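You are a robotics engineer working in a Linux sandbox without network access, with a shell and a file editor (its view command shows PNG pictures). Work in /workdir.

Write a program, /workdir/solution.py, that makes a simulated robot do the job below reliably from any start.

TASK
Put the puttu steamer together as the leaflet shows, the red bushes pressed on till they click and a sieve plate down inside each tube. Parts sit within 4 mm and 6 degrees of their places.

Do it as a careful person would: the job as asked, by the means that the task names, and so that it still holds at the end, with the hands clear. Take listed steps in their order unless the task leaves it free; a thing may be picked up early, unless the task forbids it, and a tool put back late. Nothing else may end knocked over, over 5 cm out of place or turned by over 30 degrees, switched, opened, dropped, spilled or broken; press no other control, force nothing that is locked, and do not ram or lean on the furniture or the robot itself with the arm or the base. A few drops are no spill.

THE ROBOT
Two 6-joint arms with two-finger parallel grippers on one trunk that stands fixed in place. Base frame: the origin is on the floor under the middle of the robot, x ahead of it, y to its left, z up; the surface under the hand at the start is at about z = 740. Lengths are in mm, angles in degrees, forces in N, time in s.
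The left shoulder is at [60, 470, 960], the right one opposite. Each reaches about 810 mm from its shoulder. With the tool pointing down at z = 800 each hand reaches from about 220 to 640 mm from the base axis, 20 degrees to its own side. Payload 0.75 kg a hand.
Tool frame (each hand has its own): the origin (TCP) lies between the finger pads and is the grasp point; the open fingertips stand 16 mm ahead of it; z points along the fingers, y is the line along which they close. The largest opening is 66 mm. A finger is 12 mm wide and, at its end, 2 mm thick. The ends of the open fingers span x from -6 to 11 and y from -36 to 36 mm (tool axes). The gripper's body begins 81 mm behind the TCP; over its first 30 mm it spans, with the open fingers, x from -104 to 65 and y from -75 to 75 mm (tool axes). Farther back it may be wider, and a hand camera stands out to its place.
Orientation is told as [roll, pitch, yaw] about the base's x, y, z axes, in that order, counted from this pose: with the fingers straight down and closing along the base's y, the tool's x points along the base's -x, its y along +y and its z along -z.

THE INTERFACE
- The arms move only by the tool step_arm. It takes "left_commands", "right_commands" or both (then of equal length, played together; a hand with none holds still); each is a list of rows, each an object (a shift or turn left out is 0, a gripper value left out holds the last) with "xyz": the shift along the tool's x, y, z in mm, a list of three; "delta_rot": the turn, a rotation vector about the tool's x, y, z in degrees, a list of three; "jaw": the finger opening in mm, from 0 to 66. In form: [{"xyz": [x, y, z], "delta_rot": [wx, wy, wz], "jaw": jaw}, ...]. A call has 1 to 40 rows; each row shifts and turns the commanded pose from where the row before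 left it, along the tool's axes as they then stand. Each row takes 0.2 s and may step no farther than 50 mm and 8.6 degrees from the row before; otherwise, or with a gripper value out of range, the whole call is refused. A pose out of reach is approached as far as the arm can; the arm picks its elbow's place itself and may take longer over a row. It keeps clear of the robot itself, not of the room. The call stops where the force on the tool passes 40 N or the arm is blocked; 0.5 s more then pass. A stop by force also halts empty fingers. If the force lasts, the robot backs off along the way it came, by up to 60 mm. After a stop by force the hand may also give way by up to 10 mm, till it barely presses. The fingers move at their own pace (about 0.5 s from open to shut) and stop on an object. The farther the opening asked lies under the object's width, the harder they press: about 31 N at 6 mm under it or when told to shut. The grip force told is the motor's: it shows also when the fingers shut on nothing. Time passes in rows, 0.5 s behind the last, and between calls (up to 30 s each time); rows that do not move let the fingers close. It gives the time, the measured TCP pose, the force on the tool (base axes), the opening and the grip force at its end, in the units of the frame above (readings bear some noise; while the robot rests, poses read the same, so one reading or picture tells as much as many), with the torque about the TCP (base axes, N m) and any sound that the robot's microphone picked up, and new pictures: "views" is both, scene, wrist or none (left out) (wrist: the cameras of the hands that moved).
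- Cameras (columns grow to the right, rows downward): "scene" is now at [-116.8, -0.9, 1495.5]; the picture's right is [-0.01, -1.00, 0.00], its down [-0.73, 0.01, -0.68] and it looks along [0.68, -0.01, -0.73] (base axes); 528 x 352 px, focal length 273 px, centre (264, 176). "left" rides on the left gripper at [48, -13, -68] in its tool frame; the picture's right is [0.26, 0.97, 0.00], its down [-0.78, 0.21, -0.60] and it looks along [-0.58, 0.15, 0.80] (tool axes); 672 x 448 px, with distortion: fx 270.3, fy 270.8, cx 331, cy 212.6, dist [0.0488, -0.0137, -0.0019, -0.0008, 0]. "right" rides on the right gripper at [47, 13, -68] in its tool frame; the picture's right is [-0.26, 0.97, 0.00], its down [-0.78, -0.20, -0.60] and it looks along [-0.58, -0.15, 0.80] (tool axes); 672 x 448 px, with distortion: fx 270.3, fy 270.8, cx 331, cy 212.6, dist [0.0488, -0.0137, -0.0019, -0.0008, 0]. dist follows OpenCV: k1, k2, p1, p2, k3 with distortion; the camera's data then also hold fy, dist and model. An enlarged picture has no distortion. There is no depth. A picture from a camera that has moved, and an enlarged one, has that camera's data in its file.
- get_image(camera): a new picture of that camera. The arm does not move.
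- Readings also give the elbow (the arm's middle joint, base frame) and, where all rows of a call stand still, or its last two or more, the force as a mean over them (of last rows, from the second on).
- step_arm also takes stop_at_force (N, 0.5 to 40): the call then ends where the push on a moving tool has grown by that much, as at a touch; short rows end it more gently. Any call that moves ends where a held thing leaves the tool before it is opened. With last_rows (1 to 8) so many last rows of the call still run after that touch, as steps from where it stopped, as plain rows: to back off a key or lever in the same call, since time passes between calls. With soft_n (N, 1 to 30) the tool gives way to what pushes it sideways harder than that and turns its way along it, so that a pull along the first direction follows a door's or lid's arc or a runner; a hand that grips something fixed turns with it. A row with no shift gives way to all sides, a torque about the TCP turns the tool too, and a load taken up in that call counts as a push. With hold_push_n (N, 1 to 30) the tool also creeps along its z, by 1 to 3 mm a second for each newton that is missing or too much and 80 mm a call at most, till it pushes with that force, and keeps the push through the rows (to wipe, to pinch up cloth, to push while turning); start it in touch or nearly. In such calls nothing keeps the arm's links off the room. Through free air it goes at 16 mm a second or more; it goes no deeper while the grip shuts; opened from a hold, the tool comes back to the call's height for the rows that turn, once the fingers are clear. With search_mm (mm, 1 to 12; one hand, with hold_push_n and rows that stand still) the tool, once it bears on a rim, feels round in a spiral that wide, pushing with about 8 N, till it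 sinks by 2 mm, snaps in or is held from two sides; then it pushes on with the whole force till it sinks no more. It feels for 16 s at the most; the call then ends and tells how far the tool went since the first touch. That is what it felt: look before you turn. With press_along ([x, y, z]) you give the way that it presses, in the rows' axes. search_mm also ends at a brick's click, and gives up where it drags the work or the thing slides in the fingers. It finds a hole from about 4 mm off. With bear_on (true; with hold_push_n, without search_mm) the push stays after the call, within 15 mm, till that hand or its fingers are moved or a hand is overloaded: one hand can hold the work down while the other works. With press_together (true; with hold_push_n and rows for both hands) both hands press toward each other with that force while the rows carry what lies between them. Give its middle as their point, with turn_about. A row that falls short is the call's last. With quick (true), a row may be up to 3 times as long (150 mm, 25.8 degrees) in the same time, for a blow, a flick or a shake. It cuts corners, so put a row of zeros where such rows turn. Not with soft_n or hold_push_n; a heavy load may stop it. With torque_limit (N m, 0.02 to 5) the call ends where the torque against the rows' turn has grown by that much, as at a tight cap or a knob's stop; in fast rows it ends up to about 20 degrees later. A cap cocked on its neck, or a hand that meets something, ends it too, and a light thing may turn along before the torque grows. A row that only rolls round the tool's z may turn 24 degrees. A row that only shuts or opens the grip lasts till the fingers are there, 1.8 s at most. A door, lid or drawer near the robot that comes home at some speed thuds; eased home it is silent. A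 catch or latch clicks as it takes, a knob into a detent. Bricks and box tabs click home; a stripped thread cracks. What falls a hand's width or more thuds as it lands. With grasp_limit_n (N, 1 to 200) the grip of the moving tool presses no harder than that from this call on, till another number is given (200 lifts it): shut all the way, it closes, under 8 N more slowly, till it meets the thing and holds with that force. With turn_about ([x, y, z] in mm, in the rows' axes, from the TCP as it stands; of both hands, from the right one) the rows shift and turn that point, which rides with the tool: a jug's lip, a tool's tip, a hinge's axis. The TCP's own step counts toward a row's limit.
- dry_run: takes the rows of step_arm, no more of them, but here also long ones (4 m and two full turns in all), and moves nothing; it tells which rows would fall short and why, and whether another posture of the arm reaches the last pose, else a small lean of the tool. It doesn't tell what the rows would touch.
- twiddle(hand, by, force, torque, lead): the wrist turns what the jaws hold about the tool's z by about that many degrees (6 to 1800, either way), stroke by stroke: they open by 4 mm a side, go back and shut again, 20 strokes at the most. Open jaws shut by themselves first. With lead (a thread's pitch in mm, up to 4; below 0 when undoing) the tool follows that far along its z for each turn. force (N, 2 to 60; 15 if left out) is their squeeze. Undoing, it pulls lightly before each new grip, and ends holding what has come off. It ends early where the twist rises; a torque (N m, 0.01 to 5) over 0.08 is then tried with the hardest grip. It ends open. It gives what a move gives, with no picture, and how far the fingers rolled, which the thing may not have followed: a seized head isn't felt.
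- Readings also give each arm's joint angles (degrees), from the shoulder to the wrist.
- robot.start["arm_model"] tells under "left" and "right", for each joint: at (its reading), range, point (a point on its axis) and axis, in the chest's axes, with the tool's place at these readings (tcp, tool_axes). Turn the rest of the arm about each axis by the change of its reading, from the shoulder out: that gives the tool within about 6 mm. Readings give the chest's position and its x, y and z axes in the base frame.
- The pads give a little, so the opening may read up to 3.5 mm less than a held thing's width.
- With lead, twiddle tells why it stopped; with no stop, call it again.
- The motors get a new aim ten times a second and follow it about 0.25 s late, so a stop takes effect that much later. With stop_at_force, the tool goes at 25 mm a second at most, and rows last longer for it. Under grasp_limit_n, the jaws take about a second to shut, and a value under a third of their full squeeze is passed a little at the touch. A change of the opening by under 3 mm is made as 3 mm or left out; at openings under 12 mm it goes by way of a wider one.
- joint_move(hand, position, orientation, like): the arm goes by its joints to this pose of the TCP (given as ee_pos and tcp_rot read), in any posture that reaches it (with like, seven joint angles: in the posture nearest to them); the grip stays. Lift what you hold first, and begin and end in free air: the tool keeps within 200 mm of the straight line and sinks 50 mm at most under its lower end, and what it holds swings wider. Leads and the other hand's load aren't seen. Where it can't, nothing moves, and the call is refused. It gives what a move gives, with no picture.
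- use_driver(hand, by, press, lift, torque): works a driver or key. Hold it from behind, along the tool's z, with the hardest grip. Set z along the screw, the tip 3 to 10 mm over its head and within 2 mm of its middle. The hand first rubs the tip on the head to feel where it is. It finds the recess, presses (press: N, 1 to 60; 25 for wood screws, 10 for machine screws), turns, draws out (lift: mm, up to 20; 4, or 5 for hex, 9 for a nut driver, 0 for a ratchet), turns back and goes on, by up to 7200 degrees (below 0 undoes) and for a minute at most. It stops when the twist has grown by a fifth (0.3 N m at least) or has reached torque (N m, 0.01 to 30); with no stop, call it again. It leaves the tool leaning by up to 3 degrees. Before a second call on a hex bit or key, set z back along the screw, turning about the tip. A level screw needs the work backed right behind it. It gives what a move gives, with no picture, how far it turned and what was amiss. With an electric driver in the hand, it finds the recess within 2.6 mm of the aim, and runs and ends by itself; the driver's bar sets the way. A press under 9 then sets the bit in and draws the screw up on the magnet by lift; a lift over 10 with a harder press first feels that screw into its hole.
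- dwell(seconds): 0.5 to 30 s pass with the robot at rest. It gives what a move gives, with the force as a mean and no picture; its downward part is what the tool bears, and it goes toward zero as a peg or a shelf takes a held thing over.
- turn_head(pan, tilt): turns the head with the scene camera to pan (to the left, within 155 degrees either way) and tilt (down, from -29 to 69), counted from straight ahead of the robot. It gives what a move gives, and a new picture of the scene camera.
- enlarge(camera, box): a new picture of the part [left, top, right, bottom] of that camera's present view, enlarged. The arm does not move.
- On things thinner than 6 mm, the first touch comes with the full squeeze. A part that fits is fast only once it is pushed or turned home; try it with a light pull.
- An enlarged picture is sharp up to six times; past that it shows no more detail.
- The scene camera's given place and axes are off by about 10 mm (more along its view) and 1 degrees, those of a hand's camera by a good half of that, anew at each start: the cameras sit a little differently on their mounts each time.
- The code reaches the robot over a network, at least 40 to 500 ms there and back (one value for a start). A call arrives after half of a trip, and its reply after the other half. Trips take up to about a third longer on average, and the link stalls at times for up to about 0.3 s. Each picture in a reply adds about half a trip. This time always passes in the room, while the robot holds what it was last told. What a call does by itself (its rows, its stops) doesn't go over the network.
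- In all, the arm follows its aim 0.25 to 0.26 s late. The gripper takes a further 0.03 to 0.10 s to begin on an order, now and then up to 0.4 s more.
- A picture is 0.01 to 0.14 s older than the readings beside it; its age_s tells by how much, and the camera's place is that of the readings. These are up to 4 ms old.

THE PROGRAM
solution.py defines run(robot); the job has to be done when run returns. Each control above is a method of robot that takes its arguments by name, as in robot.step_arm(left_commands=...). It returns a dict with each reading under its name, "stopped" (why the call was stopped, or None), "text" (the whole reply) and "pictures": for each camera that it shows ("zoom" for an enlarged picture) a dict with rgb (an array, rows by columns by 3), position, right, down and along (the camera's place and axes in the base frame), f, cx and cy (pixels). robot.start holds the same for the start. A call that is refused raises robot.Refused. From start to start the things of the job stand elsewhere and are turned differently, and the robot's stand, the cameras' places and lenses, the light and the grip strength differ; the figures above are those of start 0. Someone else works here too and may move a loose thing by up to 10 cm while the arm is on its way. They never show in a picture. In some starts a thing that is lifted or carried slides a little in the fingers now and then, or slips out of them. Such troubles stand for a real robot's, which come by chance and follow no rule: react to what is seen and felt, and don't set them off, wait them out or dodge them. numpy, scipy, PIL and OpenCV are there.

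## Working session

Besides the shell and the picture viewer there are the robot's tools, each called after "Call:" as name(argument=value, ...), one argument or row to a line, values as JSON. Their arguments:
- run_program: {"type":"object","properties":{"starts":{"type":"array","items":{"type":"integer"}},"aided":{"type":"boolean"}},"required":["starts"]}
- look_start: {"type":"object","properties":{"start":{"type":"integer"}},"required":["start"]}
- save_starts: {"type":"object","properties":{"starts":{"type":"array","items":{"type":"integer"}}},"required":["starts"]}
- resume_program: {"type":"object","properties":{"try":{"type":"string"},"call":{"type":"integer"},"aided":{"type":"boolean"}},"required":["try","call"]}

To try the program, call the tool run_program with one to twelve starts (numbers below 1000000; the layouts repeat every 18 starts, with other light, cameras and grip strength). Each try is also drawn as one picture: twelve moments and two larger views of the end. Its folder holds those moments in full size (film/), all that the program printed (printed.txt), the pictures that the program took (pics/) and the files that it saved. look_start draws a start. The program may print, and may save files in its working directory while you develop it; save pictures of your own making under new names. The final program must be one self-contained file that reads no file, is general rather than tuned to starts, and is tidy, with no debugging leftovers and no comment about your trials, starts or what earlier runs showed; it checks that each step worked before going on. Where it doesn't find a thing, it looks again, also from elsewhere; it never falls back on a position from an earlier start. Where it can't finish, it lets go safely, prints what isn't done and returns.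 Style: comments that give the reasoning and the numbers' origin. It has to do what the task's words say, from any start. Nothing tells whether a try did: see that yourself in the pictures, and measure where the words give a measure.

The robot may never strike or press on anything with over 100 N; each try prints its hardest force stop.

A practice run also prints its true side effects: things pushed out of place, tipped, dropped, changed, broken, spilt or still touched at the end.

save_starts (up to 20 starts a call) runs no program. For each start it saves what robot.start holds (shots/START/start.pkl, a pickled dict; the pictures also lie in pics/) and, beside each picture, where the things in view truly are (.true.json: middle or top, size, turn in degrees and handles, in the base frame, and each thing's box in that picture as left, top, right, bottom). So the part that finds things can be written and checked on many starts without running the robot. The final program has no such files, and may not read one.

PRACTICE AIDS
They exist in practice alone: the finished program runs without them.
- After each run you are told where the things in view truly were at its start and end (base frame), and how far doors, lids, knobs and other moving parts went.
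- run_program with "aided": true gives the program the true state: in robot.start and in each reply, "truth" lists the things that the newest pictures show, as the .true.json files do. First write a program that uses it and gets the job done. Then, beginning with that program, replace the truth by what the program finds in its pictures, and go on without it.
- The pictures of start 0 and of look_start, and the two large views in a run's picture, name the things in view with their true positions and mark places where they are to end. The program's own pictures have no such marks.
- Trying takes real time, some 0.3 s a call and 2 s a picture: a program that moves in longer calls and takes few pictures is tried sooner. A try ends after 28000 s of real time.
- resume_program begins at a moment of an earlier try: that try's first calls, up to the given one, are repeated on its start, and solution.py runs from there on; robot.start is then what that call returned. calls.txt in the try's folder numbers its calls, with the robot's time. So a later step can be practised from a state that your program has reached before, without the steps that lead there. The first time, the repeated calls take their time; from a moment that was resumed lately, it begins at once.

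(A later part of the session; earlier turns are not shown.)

Call:
run_program(
  starts=[7,25,43,61,79],
  aided=true,
)

```text
start 7: the program ran to its end; ended at 476 s after 319 calls; force stops 0; side effects: none; picture: runs/028_start7/film.png
truly, at the start (base frame, mm): steamer pot middle [370.0, 33.0, 780.0], turned -84.0 degrees; nozzle lid middle [347.0, 251.0, 762.0], turned 90.0 degrees; puttu tube middle [457.0, -132.0, 803.0], turned -94.0 degrees; sieve plate middle [358.0, -358.0, 797.0], turned -68.0 degrees; vented cap middle [226.0, -142.0, 760.0], turned 26.0 degrees; puttu tube middle [455.0, -210.0, 803.0], turned -90.0 degrees; sieve plate middle [651.0, -167.0, 797.0], turned -161.0 degrees; vented cap middle [269.0, -252.0, 760.0], turned -173.0 degrees; puttu tube middle [493.0, -312.0, 803.0], turned -27.0 degrees; sieve plate middle [379.0, -151.0, 797.0], turned -172.0 degrees; vented cap middle [549.0, -149.0, 760.0], turned -106.0 degrees; rubber bush middle [248.0, 425.0, 747.0], turned -9.0 degrees; rubber bush middle [392.0, 431.0, 747.0], turned 100.0 degrees; leaflet middle [689.0, 160.0, 873.0], turned -98.0 degrees
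truly, at the end (base frame, mm): steamer pot middle [370.0, 33.0, 780.0], turned -84.0 degrees; nozzle lid middle [347.0, 251.0, 762.0], turned 90.0 degrees; puttu tube middle [457.0, -132.0, 803.0], turned -94.0 degrees; sieve plate middle [358.0, -358.0, 797.0], turned -68.0 degrees; vented cap middle [220.0, -183.0, 760.0], turned 29.0 degrees; puttu tube middle [455.0, -210.0, 803.0], turned -90.0 degrees; sieve plate middle [651.0, -167.0, 797.0], turned -161.0 degrees; vented cap middle [269.0, -252.0, 760.0], turned -173.0 degrees; puttu tube middle [493.0, -312.0, 803.0], turned -27.0 degrees; sieve plate middle [379.0, -151.0, 797.0], turned -172.0 degrees; vented cap middle [553.0, -161.0, 760.0], turned -106.0 degrees; rubber bush middle [305.0, -118.0, 747.0], turned 164.0 degrees; rubber bush middle [248.0, 425.0, 747.0], turned -9.0 degrees; rubber bush middle [392.0, 431.0, 747.0], turned 100.0 degrees
cpu 67 calls 319

start 25: the program ran to its end; ended at 599 s after 321 calls; force stops 0; side effects: none; picture: runs/028_start25/film.png
truly, at the start (base frame, mm): steamer pot middle [370.0, 33.0, 780.0], turned -84.0 degrees; nozzle lid middle [347.0, 251.0, 762.0], turned 90.0 degrees; puttu tube middle [457.0, -132.0, 803.0], turned -94.0 degrees; sieve plate middle [358.0, -358.0, 797.0], turned -68.0 degrees; vented cap middle [226.0, -142.0, 760.0], turned 26.0 degrees; puttu tube middle [455.0, -210.0, 803.0], turned -90.0 degrees; sieve plate middle [651.0, -167.0, 797.0], turned -161.0 degrees; vented cap middle [269.0, -252.0, 760.0], turned -173.0 degrees; puttu tube middle [493.0, -312.0, 803.0], turned -27.0 degrees; sieve plate middle [379.0, -151.0, 797.0], turned -172.0 degrees; vented cap middle [549.0, -149.0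, 760.0], turned -106.0 degrees; rubber bush middle [201.0, -1.0, 747.0], turned -31.0 degrees; rubber bush middle [248.0, 425.0, 747.0], turned -9.0 degrees; rubber bush middle [392.0, 431.0, 747.0], turned 100.0 degrees
truly, at the end (base frame, mm): steamer pot middle [370.0, 33.0, 780.0], turned -84.0 degrees; nozzle lid middle [347.0, 251.0, 762.0], turned 90.0 degrees; puttu tube middle [457.0, -132.0, 803.0], turned -94.0 degrees; sieve plate middle [358.0, -358.0, 797.0], turned -68.0 degrees; vented cap middle [222.0, -147.0, 760.0], turned 14.0 degrees; puttu tube middle [455.0, -210.0, 803.0], turned -90.0 degrees; sieve plate middle [651.0, -167.0, 797.0], turned -161.0 degrees; vented cap middle [269.0, -252.0, 760.0], turned -173.0 degrees; puttu tube middle [493.0, -312.0, 803.0], turned -27.0 degrees; sieve plate middle [379.0, -151.0, 797.0], turned -172.0 degrees; vented cap middle [555.0, -152.0, 760.0], turned -121.0 degrees; rubber bush middle [302.0, -92.0, 747.0], turned 177.0 degrees; rubber bush middle [248.0, 425.0, 747.0], turned -9.0 degrees; rubber bush middle [392.0, 431.0, 747.0], turned 100.0 degrees
cpu 67 calls 321

start 43: the program ran to its end; ended at 492 s after 321 calls; force stops 0; side effects: none; picture: runs/028_start43/film.png
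truly, at the start (base frame, mm): steamer pot middle [370.0, 33.0, 780.0], turned -84.0 degrees; nozzle lid middle [347.0, 251.0, 762.0], turned 90.0 degrees; puttu tube middle [457.0, -132.0, 803.0], turned -94.0 degrees; sieve plate middle [358.0, -358.0, 797.0], turned -68.0 degrees; vented cap middle [226.0, -142.0, 760.0], turned 26.0 degrees; puttu tube middle [455.0, -210.0, 803.0], turned -90.0 degrees; sieve plate middle [651.0, -167.0, 797.0], turned -161.0 degrees; vented cap middle [269.0, -252.0, 760.0], turned -173.0 degrees; puttu tube middle [493.0, -312.0, 803.0], turned -27.0 degrees; sieve plate middle [379.0, -151.0, 797.0], turned -172.0 degrees; vented cap middle [549.0, -149.0, 760.0], turned -106.0 degrees; rubber bush middle [248.0, 425.0, 747.0], turned -9.0 degrees; rubber bush middle [392.0, 431.0, 747.0], turned 100.0 degrees; leaflet middle [689.0, 161.0, 873.0], turned -98.0 degrees
truly, at the end (base frame, mm): steamer pot middle [370.0, 33.0, 780.0], turned -84.0 degrees; nozzle lid middle [347.0, 251.0, 762.0], turned 90.0 degrees; puttu tube middle [457.0, -132.0, 803.0], turned -94.0 degrees; sieve plate middle [358.0, -358.0, 797.0], turned -68.0 degrees; vented cap middle [235.0, -147.0, 760.0], turned 27.0 degrees; puttu tube middle [455.0, -210.0, 803.0], turned -90.0 degrees; sieve plate middle [651.0, -167.0, 797.0], turned -161.0 degrees; vented cap middle [269.0, -252.0, 760.0], turned -173.0 degrees; puttu tube middle [493.0, -312.0, 803.0], turned -27.0 degrees; sieve plate middle [379.0, -151.0, 797.0], turned -172.0 degrees; vented cap middle [558.0, -156.0, 760.0], turned -105.0 degrees; rubber bush middle [302.0, -92.0, 747.0], turned 179.0 degrees; rubber bush middle [248.0, 425.0, 747.0], turned -9.0 degrees;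 rubber bush middle [392.0, 431.0, 747.0], turned 100.0 degrees
cpu 72 calls 321

start 61: the program ran to its end; ended at 423 s after 262 calls; force stops 0; side effects: none; picture: runs/028_start61/film.png
truly, at the start (base frame, mm): steamer pot middle [370.0, 33.0, 780.0], turned -84.0 degrees; nozzle lid middle [347.0, 251.0, 762.0], turned 90.0 degrees; puttu tube middle [457.0, -132.0, 803.0], turned -94.0 degrees; sieve plate middle [358.0, -358.0, 797.0], turned -68.0 degrees; vented cap middle [226.0, -142.0, 760.0], turned 26.0 degrees; puttu tube middle [455.0, -210.0, 803.0], turned -90.0 degrees; sieve plate middle [651.0, -167.0, 797.0], turned -161.0 degrees; vented cap middle [269.0, -252.0, 760.0], turned -173.0 degrees; puttu tube middle [493.0, -312.0, 803.0], turned -27.0 degrees; sieve plate middle [379.0, -151.0, 797.0], turned -172.0 degrees; vented cap middle [549.0, -149.0, 760.0], turned -106.0 degrees; rubber bush middle [201.0, -1.0, 747.0], turned -31.0 degrees; rubber bush middle [248.0, 425.0, 747.0], turned -9.0 degrees; rubber bush middle [392.0, 431.0, 747.0], turned 100.0 degrees
truly, at the end (base frame, mm): steamer pot middle [370.0, 33.0, 780.0], turned -84.0 degrees; nozzle lid middle [347.0, 251.0, 762.0], turned 90.0 degrees; puttu tube middle [457.0, -132.0, 803.0], turned -94.0 degrees; sieve plate middle [358.0, -358.0, 797.0], turned -68.0 degrees; vented cap middle [211.0, -50.0, 760.0], turned 31.0 degrees; puttu tube middle [455.0, -210.0, 803.0], turned -90.0 degrees; sieve plate middle [651.0, -167.0, 797.0], turned -161.0 degrees; vented cap middle [269.0, -252.0, 760.0], turned -173.0 degrees; puttu tube middle [493.0, -312.0, 803.0], turned -27.0 degrees; sieve plate middle [379.0, -151.0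, 797.0], turned -172.0 degrees; vented cap middle [549.0, -149.0, 760.0], turned -106.0 degrees; rubber bush middle [306.0, -122.0, 747.0], turned 164.0 degrees; rubber bush middle [248.0, 425.0, 747.0], turned -9.0 degrees; rubber bush middle [392.0, 431.0, 747.0], turned 100.0 degrees
the cap is not where it was
neither arm can reach the cap
cpu 65 calls 262

start 79: the program ran to its end; ended at 517 s after 322 calls; force stops 0; side effects: none; picture: runs/028_start79/film.png
truly, at the start (base frame, mm): steamer pot middle [370.0, 33.0, 780.0], turned -84.0 degrees; nozzle lid middle [347.0, 251.0, 762.0], turned 90.0 degrees; puttu tube middle [457.0, -132.0, 803.0], turned -94.0 degrees; sieve plate middle [358.0, -358.0, 797.0], turned -68.0 degrees; vented cap middle [226.0, -142.0, 760.0], turned 26.0 degrees; puttu tube middle [455.0, -210.0, 803.0], turned -90.0 degrees; sieve plate middle [651.0, -167.0, 797.0], turned -161.0 degrees; vented cap middle [269.0, -252.0, 760.0], turned -173.0 degrees; puttu tube middle [493.0, -312.0, 803.0], turned -27.0 degrees; sieve plate middle [379.0, -151.0, 797.0], turned -172.0 degrees; rubber bush middle [248.0, 425.0, 747.0], turned -9.0 degrees; rubber bush middle [392.0, 431.0, 747.0], turned 100.0 degrees; leaflet middle [689.0, 161.0, 873.0], turned -98.0 degrees
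truly, at the end (base frame, mm): steamer pot middle [370.0, 33.0, 780.0], turned -84.0 degrees; nozzle lid middle [347.0, 251.0, 762.0], turned 90.0 degrees; puttu tube middle [457.0, -132.0, 803.0], turned -94.0 degrees; sieve plate middle [358.0, -358.0, 797.0], turned -68.0 degrees; vented cap middle [233.0, -160.0, 760.0], turned 28.0 degrees; puttu tube middle [455.0, -210.0, 803.0], turned -90.0 degrees; sieve plate middle [651.0, -167.0, 797.0], turned -161.0 degrees; vented cap middle [269.0, -252.0, 760.0], turned -173.0 degrees; puttu tube middle [493.0, -312.0, 803.0], turned -27.0 degrees; sieve plate middle [379.0, -151.0, 797.0], turned -172.0 degrees; vented cap middle [563.0, -178.0, 760.0], turned -106.0 degrees; rubber bush middle [304.0, -117.0, 747.0], turned 163.0 degrees; rubber bush middle [248.0, 425.0, 747.0], turned -9.0 degrees; rubber bush middle [392.0, 431.0, 747.0], turned 100.0 degrees
cpu 70 calls 322
```

```bash
cd /workdir && ls dev dev/src dev/x && wc -l dev/src/*.py && cat dev/build.sh && grep -h -i "drag" runs/028_start*/debug.txt | head -40
```

```text
dev:
G.pkl
base.py
brief.py
build.sh
cams0.pkl
cams3.pkl
cams6.pkl
deck.py
e1.py
edgestat.py
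fing.py
fing2.py
fr.py
fr2.py
geo0.py
geo1.py
geo2.py
grip.py
k1.py
k2.py
k3.py
kin0.py
mont.py
moves.py
off.py
plant.py
plot.py
pnp.py
rec.py
show.py
slide.py
src
src_025
sub.py
t1.py
t2.py
t3.py
t4.py
tr.py
trk.py
tune.py
vis0.py
x
xb.sh

dev/src:
10_base.py
20_shapes.py
30_view.py
40_scene.py
50_plan.py
60_arm.py
70_survey.py
80_hands.py
90_run.py

dev/x:
D.pkl
a1.py
dragtest.py
dry.py
dry2.py
dry2a.py
env.py
env2.py
env3.py
lib.py
r5.py
r5b.py
r7.py
sid.py
  159 dev/src/10_base.py
  147 dev/src/20_shapes.py
  128 dev/src/30_view.py
  307 dev/src/40_scene.py
  150 dev/src/50_plan.py
  250 dev/src/60_arm.py
  125 dev/src/70_survey.py
  348 dev/src/80_hands.py
  183 dev/src/90_run.py
 1797 total
#!/bin/bash
# build.sh [dev] : joins the modules into solution.py
cd /workdir/dev; cat src/*.py > ../solution.py
if [ "$1" = dev ]; then cat rec.py >> ../solution.py; fi
python3 -c "import ast;ast.parse(open('/workdir/solution.py').read())"
[248] drag cap [ 38.97 -22.5    0.  ] 3.0051290743753487 right [60. -0.  0.] [-58.12  25.73 115.27  -4.13  38.68  -0.51]
[268] dragging [ 244.52 -150.06  766.38] [-2.0, -6.1, 28.5]
[269] dragging [ 245.57 -150.39  766.27] [-4.8, 0.9, 28.0]
[270] dragging [ 253.8  -159.55  758.91] [-0.4, 0.5, 1.1]
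[271] dragging [ 256.89 -169.12  749.53] [-1.4, -1.0, 1.6]
[272] dragging [ 263.07 -173.15  749.86] [-1.7, -1.0, 2.6]
[273] dragging [ 269.14 -177.41  748.72] [-2.7, -2.5, 1.7]
[274] dragging [ 275.05 -180.82  748.69] [-1.5, -0.7, 1.4]
[284] drag cap [ 22.5  -38.97   0.  ] 3.8223288395794457 right [30.  6.  0.] [-29.5   57.46  52.04  -3.95  64.25  -2.11]
[304] dragging [ 560.65 -163.89  766.48] [3.5, 1.4, 20.8]
[305] dragging [ 562.38 -166.53  765.43] [-1.4, 0.2, 17.0]
[306] dragging [ 562.64 -166.85  765.39] [-8.6, -1.0, 16.2]
[307] dragging [ 564.21 -184.05  745.99] [2.0, 1.3, 3.1]
[308] dragging [ 564.27 -184.21  745.95] [0.3, 4.0, 5.4]
[309] dragging [ 565.73 -188.95  746.07] [-8.9, 0.7, 4.7]
[310] dragging [ 569.05 -195.44  746.01] [-8.7, 0.2, 5.8]
[248] drag cap [ 38.97 -22.5    0.  ] 2.889889746613895 right [60. -0.  0.] [-58.41  24.31 115.7   -4.2   39.56  -0.21]
[268] dragging [ 243.69 -150.22  760.42] [2.5, 3.2, 14.9]
[269] dragging [ 247.11 -154.11  758.86] [-0.9, 2.7, 10.4]
[270] dragging [ 253.58 -157.59  759.16] [0.0, -0.1, 8.5]
[271] dragging [ 258.93 -163.84  755.38] [-0.7, 0.9, 2.5]
[272] dragging [ 264.82 -168.24  754.82] [-1.0, -1.1, 1.4]
[273] dragging [ 270.1  -172.84  754.46] [-1.5, -1.6, 1.3]
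[274] dragging [ 275.94 -177.87  754.2 ] [-2.0, -2.7, 0.9]
[284] drag cap [ 22.5  -38.97   0.  ] 3.6891202325379786 right [30.  6.  0.] [-29.68  56.07  53.28  -4.06  64.34  -1.58]
[304] dragging [ 560.23 -164.43  760.2 ] [9.2, 5.2, 11.5]
[305] dragging [ 560.52 -169.22  758.52] [1.6, 2.5, 7.0]
[306] dragging [ 560.86 -170.19  758.07] [-3.0, 2.1, 9.9]
[307] dragging [ 564.8  -185.99  749.78] [-2.7, -1.1, 1.1]
[308] dragging [ 567.52 -193.14  748.2 ] [0.8, 1.2, 1.3]
[309] dragging [ 570.59 -199.39  747.5 ] [-3.0, -0.6, 2.0]
[310] dragging [ 574.26 -206.12  746.32] [0.5, -0.2, 0.8]
[246] drag cap [ 22.5  -38.97   0.  ] 2.8866512509833147 right [60. -0.  0.] [-58.49  24.24 115.72  -4.08  39.64  -0.45]
[246] drag cap [ 22.5  -38.97   0.  ] 2.884324714335747 right [60. -0.  0.] [-58.37  24.45 115.5   -4.19  39.71  -0.05]
[266] dragging [ 228.3  -181.23  760.83] [1.4, 0.1, 10.9]
[267] dragging [ 230.1  -185.84  759.27] [2.3, 6.3, 15.9]
[268] dragging [ 232.02 -189.61  759.26] [1.5, 8.1, 14.3]
[269] dragging [ 237.91 -197.31  759.62] [4.3, 7.3, 14.0]
[270] dragging [ 238.62 -209.98  755.65] [-0.2, 1.1, 1.5]
[271] dragging [ 240.3  -218.3   753.17] [1.5, 1.4, 0.8]
```

```bash
cd /workdir && cat dev/src/80_hands.py
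```

```text
# -------------------------------------------------------------------------- taking and placing

# height: where on its axis a part is taken, by the point pad along the tool's z. width: what the
# jaws read then. opening: for coming and going. force: the squeeze, light where it would squash.
# seat: its foot's height over that of the part it sits on. entry: how far over that it meets it.
Handling = namedtuple("Handling", "height pad width opening force seat entry")
HANDLING = {"lid": Handling(31, 4, 19.5, 40, 200, 72, 8),
            "bush": Handling(11.5, 9, 46, 60, 6, 12, 16),
            "tube": Handling(109, 4, 54.6, 66, 200, 0, 15),
            "sieve": Handling(107, 9, 11.5, 26, 200, 20, 105),
            "cap": Handling(33, 9, 17.1, 36, 200, 116, 9)}
PAD_X = 3.0  # the fingers' middle lies this far beside the tool's axis
FINGERTIP = np.array([6.0, 0, 16])
TILTS = (0, 6, 12, 18, 25, 34, 43, 52, 61, 70)
Stance = namedtuple("Stance", "cost yaw")


class Seat(namedtuple("Seat", "base local")):
    """A place for a part: on another part, or on the table if base is None."""

    def pose(self):
        return self.base.pose() @ self.local if self.base else self.local


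def pad_of(shape):
    return np.array([PAD_X, 0, HANDLING[shape.name].pad])


def hold_at(point, height, tilt):
    """An upright part's pose in a tilted tool's frame, with that point at that height on its axis."""
    return pose(point) @ inverse(tool_at(height * Z, 0, tilt))


def planned_hold(shape, tilt):
    return hold_at(pad_of(shape), HANDLING[shape.name].height, tilt)


def tool_for(place, hold, yaw):
    """The tool pose of that yaw that has the held part at place; the parts are round."""
    spin = yaw - angles_of(place @ inverse(hold))[0]
    return place @ pose(rotation=turn(spin * Z)) @ inverse(hold)


def best_stance(planner, place, hold, rise):
    """The yaw with which the hand best gets to place, and rise up from there."""
    arm, best = planner.arm, Stance(np.inf, None)
    toward = bearing(place[:3, 3] - SHOULDERS[arm.side])
    for yaw in sorted(range(0, 360, 15), key=lambda yaw: abs(wrap(yaw - toward))):
        cost = (wrap(yaw - toward) / 100) ** 2
        if cost > best.cost:
            break
        tool = tool_for(place, hold, yaw)
        gaps = planner.gaps_over(tool, (0, rise / 2, rise))
        if gaps is not None and gaps.min() > -5:
            # The arm strays by about 2 mm, and by more near the ends of its joints' ranges.
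            cost += (4 * np.exp(-gaps / 4) + 20 * np.exp(-gaps / 1.2)).sum()
            cost += sum(3 * np.exp(-leeway(arm.joints_for(raised(tool, height))) / 7).sum()
                        for height in (0, rise))
            for failed in arm.failed:
                apart = inverse(failed) @ tool
                cost += 8 * np.exp(-((apart[:3, 3] / 40) ** 2 + (turn_vector(apart[:3, :3]) / 20) ** 2).sum())
            if cost < best.cost:
                best = Stance(cost, yaw)
    return best


def stance_costs(arm, part, place, entry):
    """For each tilt, what it costs the arm to take or leave the part at place."""
    planner = arm.planner(HANDLING[part.shape.name].opening, without=[part])
    return np.array([best_stance(planner, place, planned_hold(part.shape, tilt), entry + 50).cost
                     + ((tilt - 10) / 35) ** 2 for tilt in TILTS])


def room_at(scene, part, spot):
    """How far the part would stand from its neighbours there. The table's edges are not known, so
    only the area among the places where parts stood at first is taken to have room."""
    if (cv2.pointPolygonTest(scene.known_table, tuple(map(float, spot)), True) < -15
            or not is_free(scene, LID, np.r_[spot, TABLE], None, only=LEAFLET)):
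        return 0
    return min(np.linalg.norm(spot - other.pose()[:2, 3]) - size_of(other.shape)[0]
               for other in scene.loose() if other is not part) - size_of(part.shape)[0]


def free_spots(body, part, arms):
    """The best places on the table for a part that these arms are to handle."""
    spots = []
    for spot in product(range(270, 720, 30), range(-450, 600, 30)):
        room = room_at(body.scene, part, spot)
        if room > 25:
            reach = max(np.linalg.norm(spot - SHOULDERS[arm.side][:2]) for arm in arms)
            spots.append((min(room, 70) - 0.5 * max(reach - 540, 0), pose((*spot, TABLE))))
    return [place for _, place in sorted(spots, key=lambda spot: -spot[0])[:6]]


def choose_route(body, parts, seat):
    """The first leg of the best way of one of the parts to the seat, as (part, arm, tilt, goal).
    A part is left with the tilt it was taken with. If no arm can do both, it is first left on the
    table: for the other arm, or for another tilt."""
    arms, detour = list(body.arms.values()), 5  # the price of one more taking and leaving
    leaves = [stance_costs(arm, parts[0], seat.pose(), HANDLING[parts[0].shape.name].entry)
              for arm in arms]
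    routes, second = [], np.argmin(np.min(leaves, axis=1))
    for part in parts:
        takes = [stance_costs(arm, part, part.pose(), 15) for arm in arms]
        routes += [(cost, part, arm, tilt, seat) for arm, take, leave in zip(arms, takes, leaves)
                   for tilt, cost in zip(TILTS, take + leave)]
        first = np.argmin(np.min(takes, axis=1))
        if min(route[0] for route in routes) > takes[first].min() + leaves[second].min() + detour:
            for place in free_spots(body, part, (arms[first], arms[second])):
                onward = (stance_costs(arms[second], part, place, 15) + leaves[second]).min() + detour
                costs = takes[first] + stance_costs(arms[first], part, place, 15) + onward
                routes += [(cost, part, arms[first], tilt, Seat(None, place))
                           for tilt, cost in zip(TILTS, costs)]
    cost, *leg = min(routes, key=lambda route: route[0])
    debug("route", leg[0].shape.name, leg[0].pose()[:2, 3].round(), round(cost, 1), leg[1].side, leg[2],
          leg[3].pose()[:3, 3].round())
    if cost == np.inf:
        raise Trouble(f"neither arm can bring a {parts[0].shape.name} to its place")
    return leg


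def hover_over(arm, tool, lowest):
    """Goes over a tool pose, as low as the arm may travel."""
    planner, arm.trying = arm.planner(), tool
    height = next((height for height in np.arange(lowest, lowest + 160, 12)
                   if planner.clear(raised(tool, height), planner.margins(22), slack=5)), lowest)
    arm.travel(raised(tool, height))


def room_around(place):
    return place[:3, 3] + np.array(list(product((-70, 70), (-90, 90), (-10, 150))))


def points_on(part):
    return carry(part.pose(), outline_balls(part.shape)[:, :3])


def inspect(body, arm, part, around, jump=None):
    """Measures anew what the arm's camera shows, and the head's around a place. The part may have
    slid in the hand, or else moved by jump. Gives the Sight of each thing."""
    scene = body.scene
    scene.loosen(scene.tools[arm.side], (0.4, 0.4, 0.4, 0.1, 0.1, 0.1))  # beyond the arm's model
    doubts = [(part, jump, part)] if jump else []
    if part is arm.held:
        scene.loosen(arm.grip, (0.8, 0.3, 0.8, 0.3, 0.8, 0.6))
        doubts = [(arm.grip, (6, 0.5, 6, 2, 8, 3), part)]
        if part.shape is BUSH:  # the pads give by 2 mm; the rest is the rubber's squash
            part.squash[1, 1] = min(1, (body.jaws[arm.side] + 2) / (2 * size_of(BUSH)[0]))
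    # The pot slides easily, and all the rest with it.
    doubts += [(pot, on_table(8, yaw=4), lid) for pot in scene.of(POT) for lid in scene.on(pot)]
    sights = scene.fit_doubting(body.look(**{arm.side: None, "scene": room_around(around)}), doubts)
    trace("inspect", body, part, sights)
    return sights


def lose(scene, part):
    scene.forget(part)
    raise Trouble(f"the {part.shape.name} is not where it was")


def approach(body, arm, part, tool, lowest):
    """Hovers over a tool pose at a loose part, and measures where that part now is."""
    spin = float(part.shape is LID)  # the others are round
    arm.set_jaw(OPEN)
    hover_over(arm, tool, lowest)
    body.scene.loosen(part, on_table(2, yaw=2 * spin))
    sight = inspect(body, arm, part, part.pose(), jump=on_table(10, yaw=10 * spin))[part]
    if sight.due < 40 and arm.face(points_on(part), 230):
        sight = inspect(body, arm, part, part.pose())[part]
        hover_over(arm, tool, lowest)
    if sight.share < 0.45:
        lose(body.scene, part)


def take(body, arm, part, tilt):
    scene, handling = body.scene, HANDLING[part.shape.name]
    hold, pad = planned_hold(part.shape, tilt), pad_of(part.shape)
    yaw = best_stance(arm.planner(handling.opening, without=[part]), part.pose(), hold, 65).yaw
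    entry = size_of(part.shape)[1] - handling.height + 16 - handling.pad  # fingertips at its top
    approach(body, arm, part, tool_for(part.pose(), hold, yaw), entry + 35)
    tool = tool_for(part.pose(), hold, yaw)
    arm.set_jaw(handling.opening)
    height = arm.close_in(tool, pad, entry + 3, within=1.5)
    sights = scene.fit(body.look(**{arm.side: None}))
    trace("inspect", body, part, sights)
    if sights[part].gone:  # someone took it from under the hand
        lose(scene, part)
    if arm.sink(tool, pad, np.linspace(height, 0, int(height / 3) + 2)[1:]) > 3.5:
        raise Trouble(f"the fingers met something over the {part.shape.name}")
    arm.set_jaw(0, grasp_limit_n=handling.force)
    debug("width", body.jaws[arm.side], "off", carry(inverse(arm.tool()), carry(tool, pad)) - pad)
    if not arm.grips(part):
        raise Trouble(f"the fingers missed the {part.shape.name}")
    # The closing fingers bring the part to their middle. All but the lid are round, and are told
    # with their y along the fingers' from now on.
    held = inverse(arm.tool() @ pose(pad)) @ part.pose()
    held[1, 3] -= carry(held, handling.height * Z)[1]
    if part.shape is not LID:
        held = held @ pose(rotation=turn((bearing(held[1]) - 90) * Z))
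    scene.put(arm.grip, scene.tools[arm.side], pose(pad), (1, 0.7, 1, 0.5, 0.7, 0.7))
    scene.put(part, arm.grip, held, (0, 0, 0, 0, 0, 3 * (part.shape is LID)))
    arm.held, arm.misses, part.clicked = part, 0, False
    arm.rise(45)
    inspect(body, arm, part, part.pose(body.joints))


# Where a fingertip can bear on the flat steel parts, as a radius and a height. Rubber won't slide.
TOPS = {"lid": (72, 11), "cap": (22, 20.3)}


def drag(body, part):
    """Slides a flat part that is beyond a grip to a better place. The shut fingertips, pressed on
    its top, reach some 25 mm farther."""
    arms, (radius, top), place = body.arms.values(), TOPS[part.shape.name], part.pose()
    ways = [turn(angle * Z)[:, 0] for angle in range(0, 360, 30)]
    shifts = [45 * way for way in ways if room_at(body.scene, part, (place[:3, 3] + 45 * way)[:2]) > 8]
    shift = min(shifts, default=0 * Z, key=lambda shift: min(
        stance_costs(arm, part, pose(shift) @ place, 15).min() for arm in arms))
    options = []
    for arm, way, tilt in product(arms, ways, TILTS):
        spot, hold = pose(place[:3, 3] + radius * way), hold_at(FINGERTIP, top, tilt)
        cost, yaw = best_stance(arm.planner(0), raised(spot, 6), hold, 40)
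        if yaw is not None:
            tool = tool_for(spot, hold, yaw)
            if arm.planner(0, without=[part]).clear(pose(shift) @ tool, 0):
                options.append((cost + (tilt / 35) ** 2, arm, tool))
    if not (options and shifts):
        raise Trouble(f"neither arm can reach the {part.shape.name}")
    cost, arm, tool = min(options, key=lambda option: option[0])
    debug("drag", part.shape.name, shift, cost, arm.side, angles_of(tool), arm.joints_for(tool))
    approach(body, arm, part, tool, 45)
    tool = pose(part.pose()[:3, 3] - place[:3, 3]) @ tool
    arm.set_jaw(0, grasp_limit_n=6)
    height = arm.close_in(tool, FINGERTIP, 6, within=2)
    arm.sink(tool, FINGERTIP, np.arange(height - 2.5, -3, -2.5))
    for share in np.linspace(0, 1, 7):
        arm.push(arm.joints_for(pose(share * shift) @ tool), FINGERTIP, 5)
        debug("dragging", carry(arm.tool(), FINGERTIP), _R.last[arm.side + "_wrist_force"])
    arm.rise(50)
    body.scene.put(part, None, pose(shift / 2) @ part.local, on_table(12, yaw=10 * (part.shape is LID)))
    inspect(body, arm, part, part.pose())


def stance_to_leave(arm, seat):
    handling = HANDLING[arm.held.shape.name]
    return best_stance(arm.planner(handling.opening, loaded=False), seat.pose(), arm.in_hand(),
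                       45 + (handling.entry if seat.base else 4))


def leave(body, arm, seat, aside=(0, 0)):
    """Sets the held part down in its seat, aiming aside by so much along and across the hand."""
    part = body.handled = arm.held
    handling, name = HANDLING[part.shape.name], part.shape.name
    entry = handling.entry if seat.base else 4
    yaw = stance_to_leave(arm, seat).yaw
    if yaw is None:
        raise Trouble(f"the {arm.side} arm cannot set the {name} down as it holds it")
    hover_over(arm, tool_for(seat.pose(), arm.in_hand(), yaw), entry + 35)
    sights = inspect(body, arm, part, raised(seat.pose(), entry / 2))
    if seat.base and sights[seat.base].gone:
        raise Lost(f"the {seat.base.shape.name} is not where it was")
    tool = pose(turn(yaw * Z) @ (*aside, 0)) @ tool_for(seat.pose(), arm.in_hand(), yaw)
    foot = arm.in_hand()[:3, 3]
    height = arm.close_in(tool, foot, entry + 4, within=0.7 if seat.base else 2)
    # Short steps where it meets the rim and the seat, longer ones between. A bush stops early.
    heights = np.r_[np.arange(height - 2.5, max(entry - 8, 0), -2.5), np.arange(entry - 12, 6, -6),
                    np.arange(np.clip(entry - 9, 0, 6), -5 + 4 * (part.shape is BUSH), -2.5)]
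    height = arm.sink(tool, foot, heights)
    debug("rests at", round(height, 1))
    if height > np.clip(entry - 4, 4, 12):  # once past the rim, a part finds its way
        raise Trouble(f"the {name} stays {height:.0f} mm over its place")
    arm.held, part.squash = None, np.eye(4)
    put_in(body.scene, part, seat, part.pose(body.joints))
    arm.set_jaw(handling.opening)
    arm.rise(50)
    check_seated(body, arm, part)


def put_in(scene, part, seat, like):
    """Takes it that the part sits in the seat, turned about its axis as in the pose like."""
    spin = bearing((inverse(seat.pose()) @ like)[:, 0])
    spread = (1, 1, 0.5, 0.2, 0.2, 2 * (part.shape is LID)) if seat.base else on_table(2)
    scene.put(part, seat.base, seat.local @ pose(rotation=turn(spin * Z)), spread)
    part.seat = seat


ASKEW = (4, 4, 8, 6, 6, 0)  # the spread of a part that has caught on the rim of its seat


def sits_right(part):
    """Whether a part is within the task's 4 mm and 6 degrees of its seat, less the measuring error.
    A bush that is yet to be pressed need only be on its nozzle."""
    off = inverse(part.seat.local) @ part.local
    debug("sits", part.shape.name, off[:3, 3], round(lean_of(off), 1))
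    if part.shape is BUSH and not part.clicked:
        return np.hypot(*off[:2, 3]) < 3.5 and off[2, 3] < 9 and lean_of(off) < 12
    return np.linalg.norm(off[:3, 3]) < 3.5 and lean_of(off) < 4.5


def check_seated(body, arm, part):
    """Raises Trouble unless the pictures show the part in its seat. What seems amiss from where
    the hand is, is looked at once more from elsewhere."""
    scene, seat = body.scene, part.seat
    for again in (False, True):
        put_in(scene, part, seat, part.pose())
        if again:
            arm.face(points_on(part), 230)
        sight = inspect(body, arm, part, seat.pose(), jump=ASKEW if seat.base else on_table(8))[part]
        if not sight.gone and (not seat.base or sits_right(part)):
            return
    if sight.gone:
        lose(scene, part)
    scene.put(part, None, part.pose(), (1, 1, 1, 2, 2, 0))
    raise Trouble(f"the {part.shape.name} does not sit right")


def press(body, bush):
    """Presses a bush home with a fingertip on either side of the nozzle, till it clicks."""
    seat, opening, top = bush.seat, 39, size_of(BUSH)[1]
    stances = [(best_stance(arm.planner(opening, without=[bush]), seat.pose(), hold, 40), tilt, arm, hold)
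               for arm in body.arms.values() for tilt in TILTS
               for hold in [hold_at(FINGERTIP, top, tilt)]]
    (_, yaw), _, arm, hold = min(stances, key=lambda one: one[0].cost + (one[1] / 30) ** 2
                                 + np.linalg.norm(one[2].tool()[:2, 3] - seat.pose()[:2, 3]) / 300)
    if yaw is None:
        raise Trouble("neither arm can press the bush")
    body.handled = bush
    body.arms[other_side(arm.side)].park()
    hover_over(arm, tool_for(seat.pose(), hold, yaw), 35)
    if inspect(body, arm, bush, seat.pose())[bush].gone:
        raise Lost("the bush is not where it was")
    tool = tool_for(seat.pose(), hold, yaw)
    arm.set_jaw(opening)
    height = arm.close_in(tool, FINGERTIP, 9, within=1)
    arm.sink(tool, FINGERTIP, np.arange(height - 2.5, -3, -2.5))
    touch = body.joints[arm.side]
    for force in range(12, 37, 4):  # push fits take up to 30 N, and the robot stops at 40
        if not bush.clicked:
            arm.push(touch, FINGERTIP, force)
            debug("pressed", force, _R.last[arm.side + "_wrist_force"])
    arm.command([touch])
    arm.rise(50)
    body.scene.loosen(seat.base.parent, on_table(1, yaw=0.5))
    check_seated(body, arm, bush)
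    if not bush.clicked:
        raise Trouble("the bush did not click")
```

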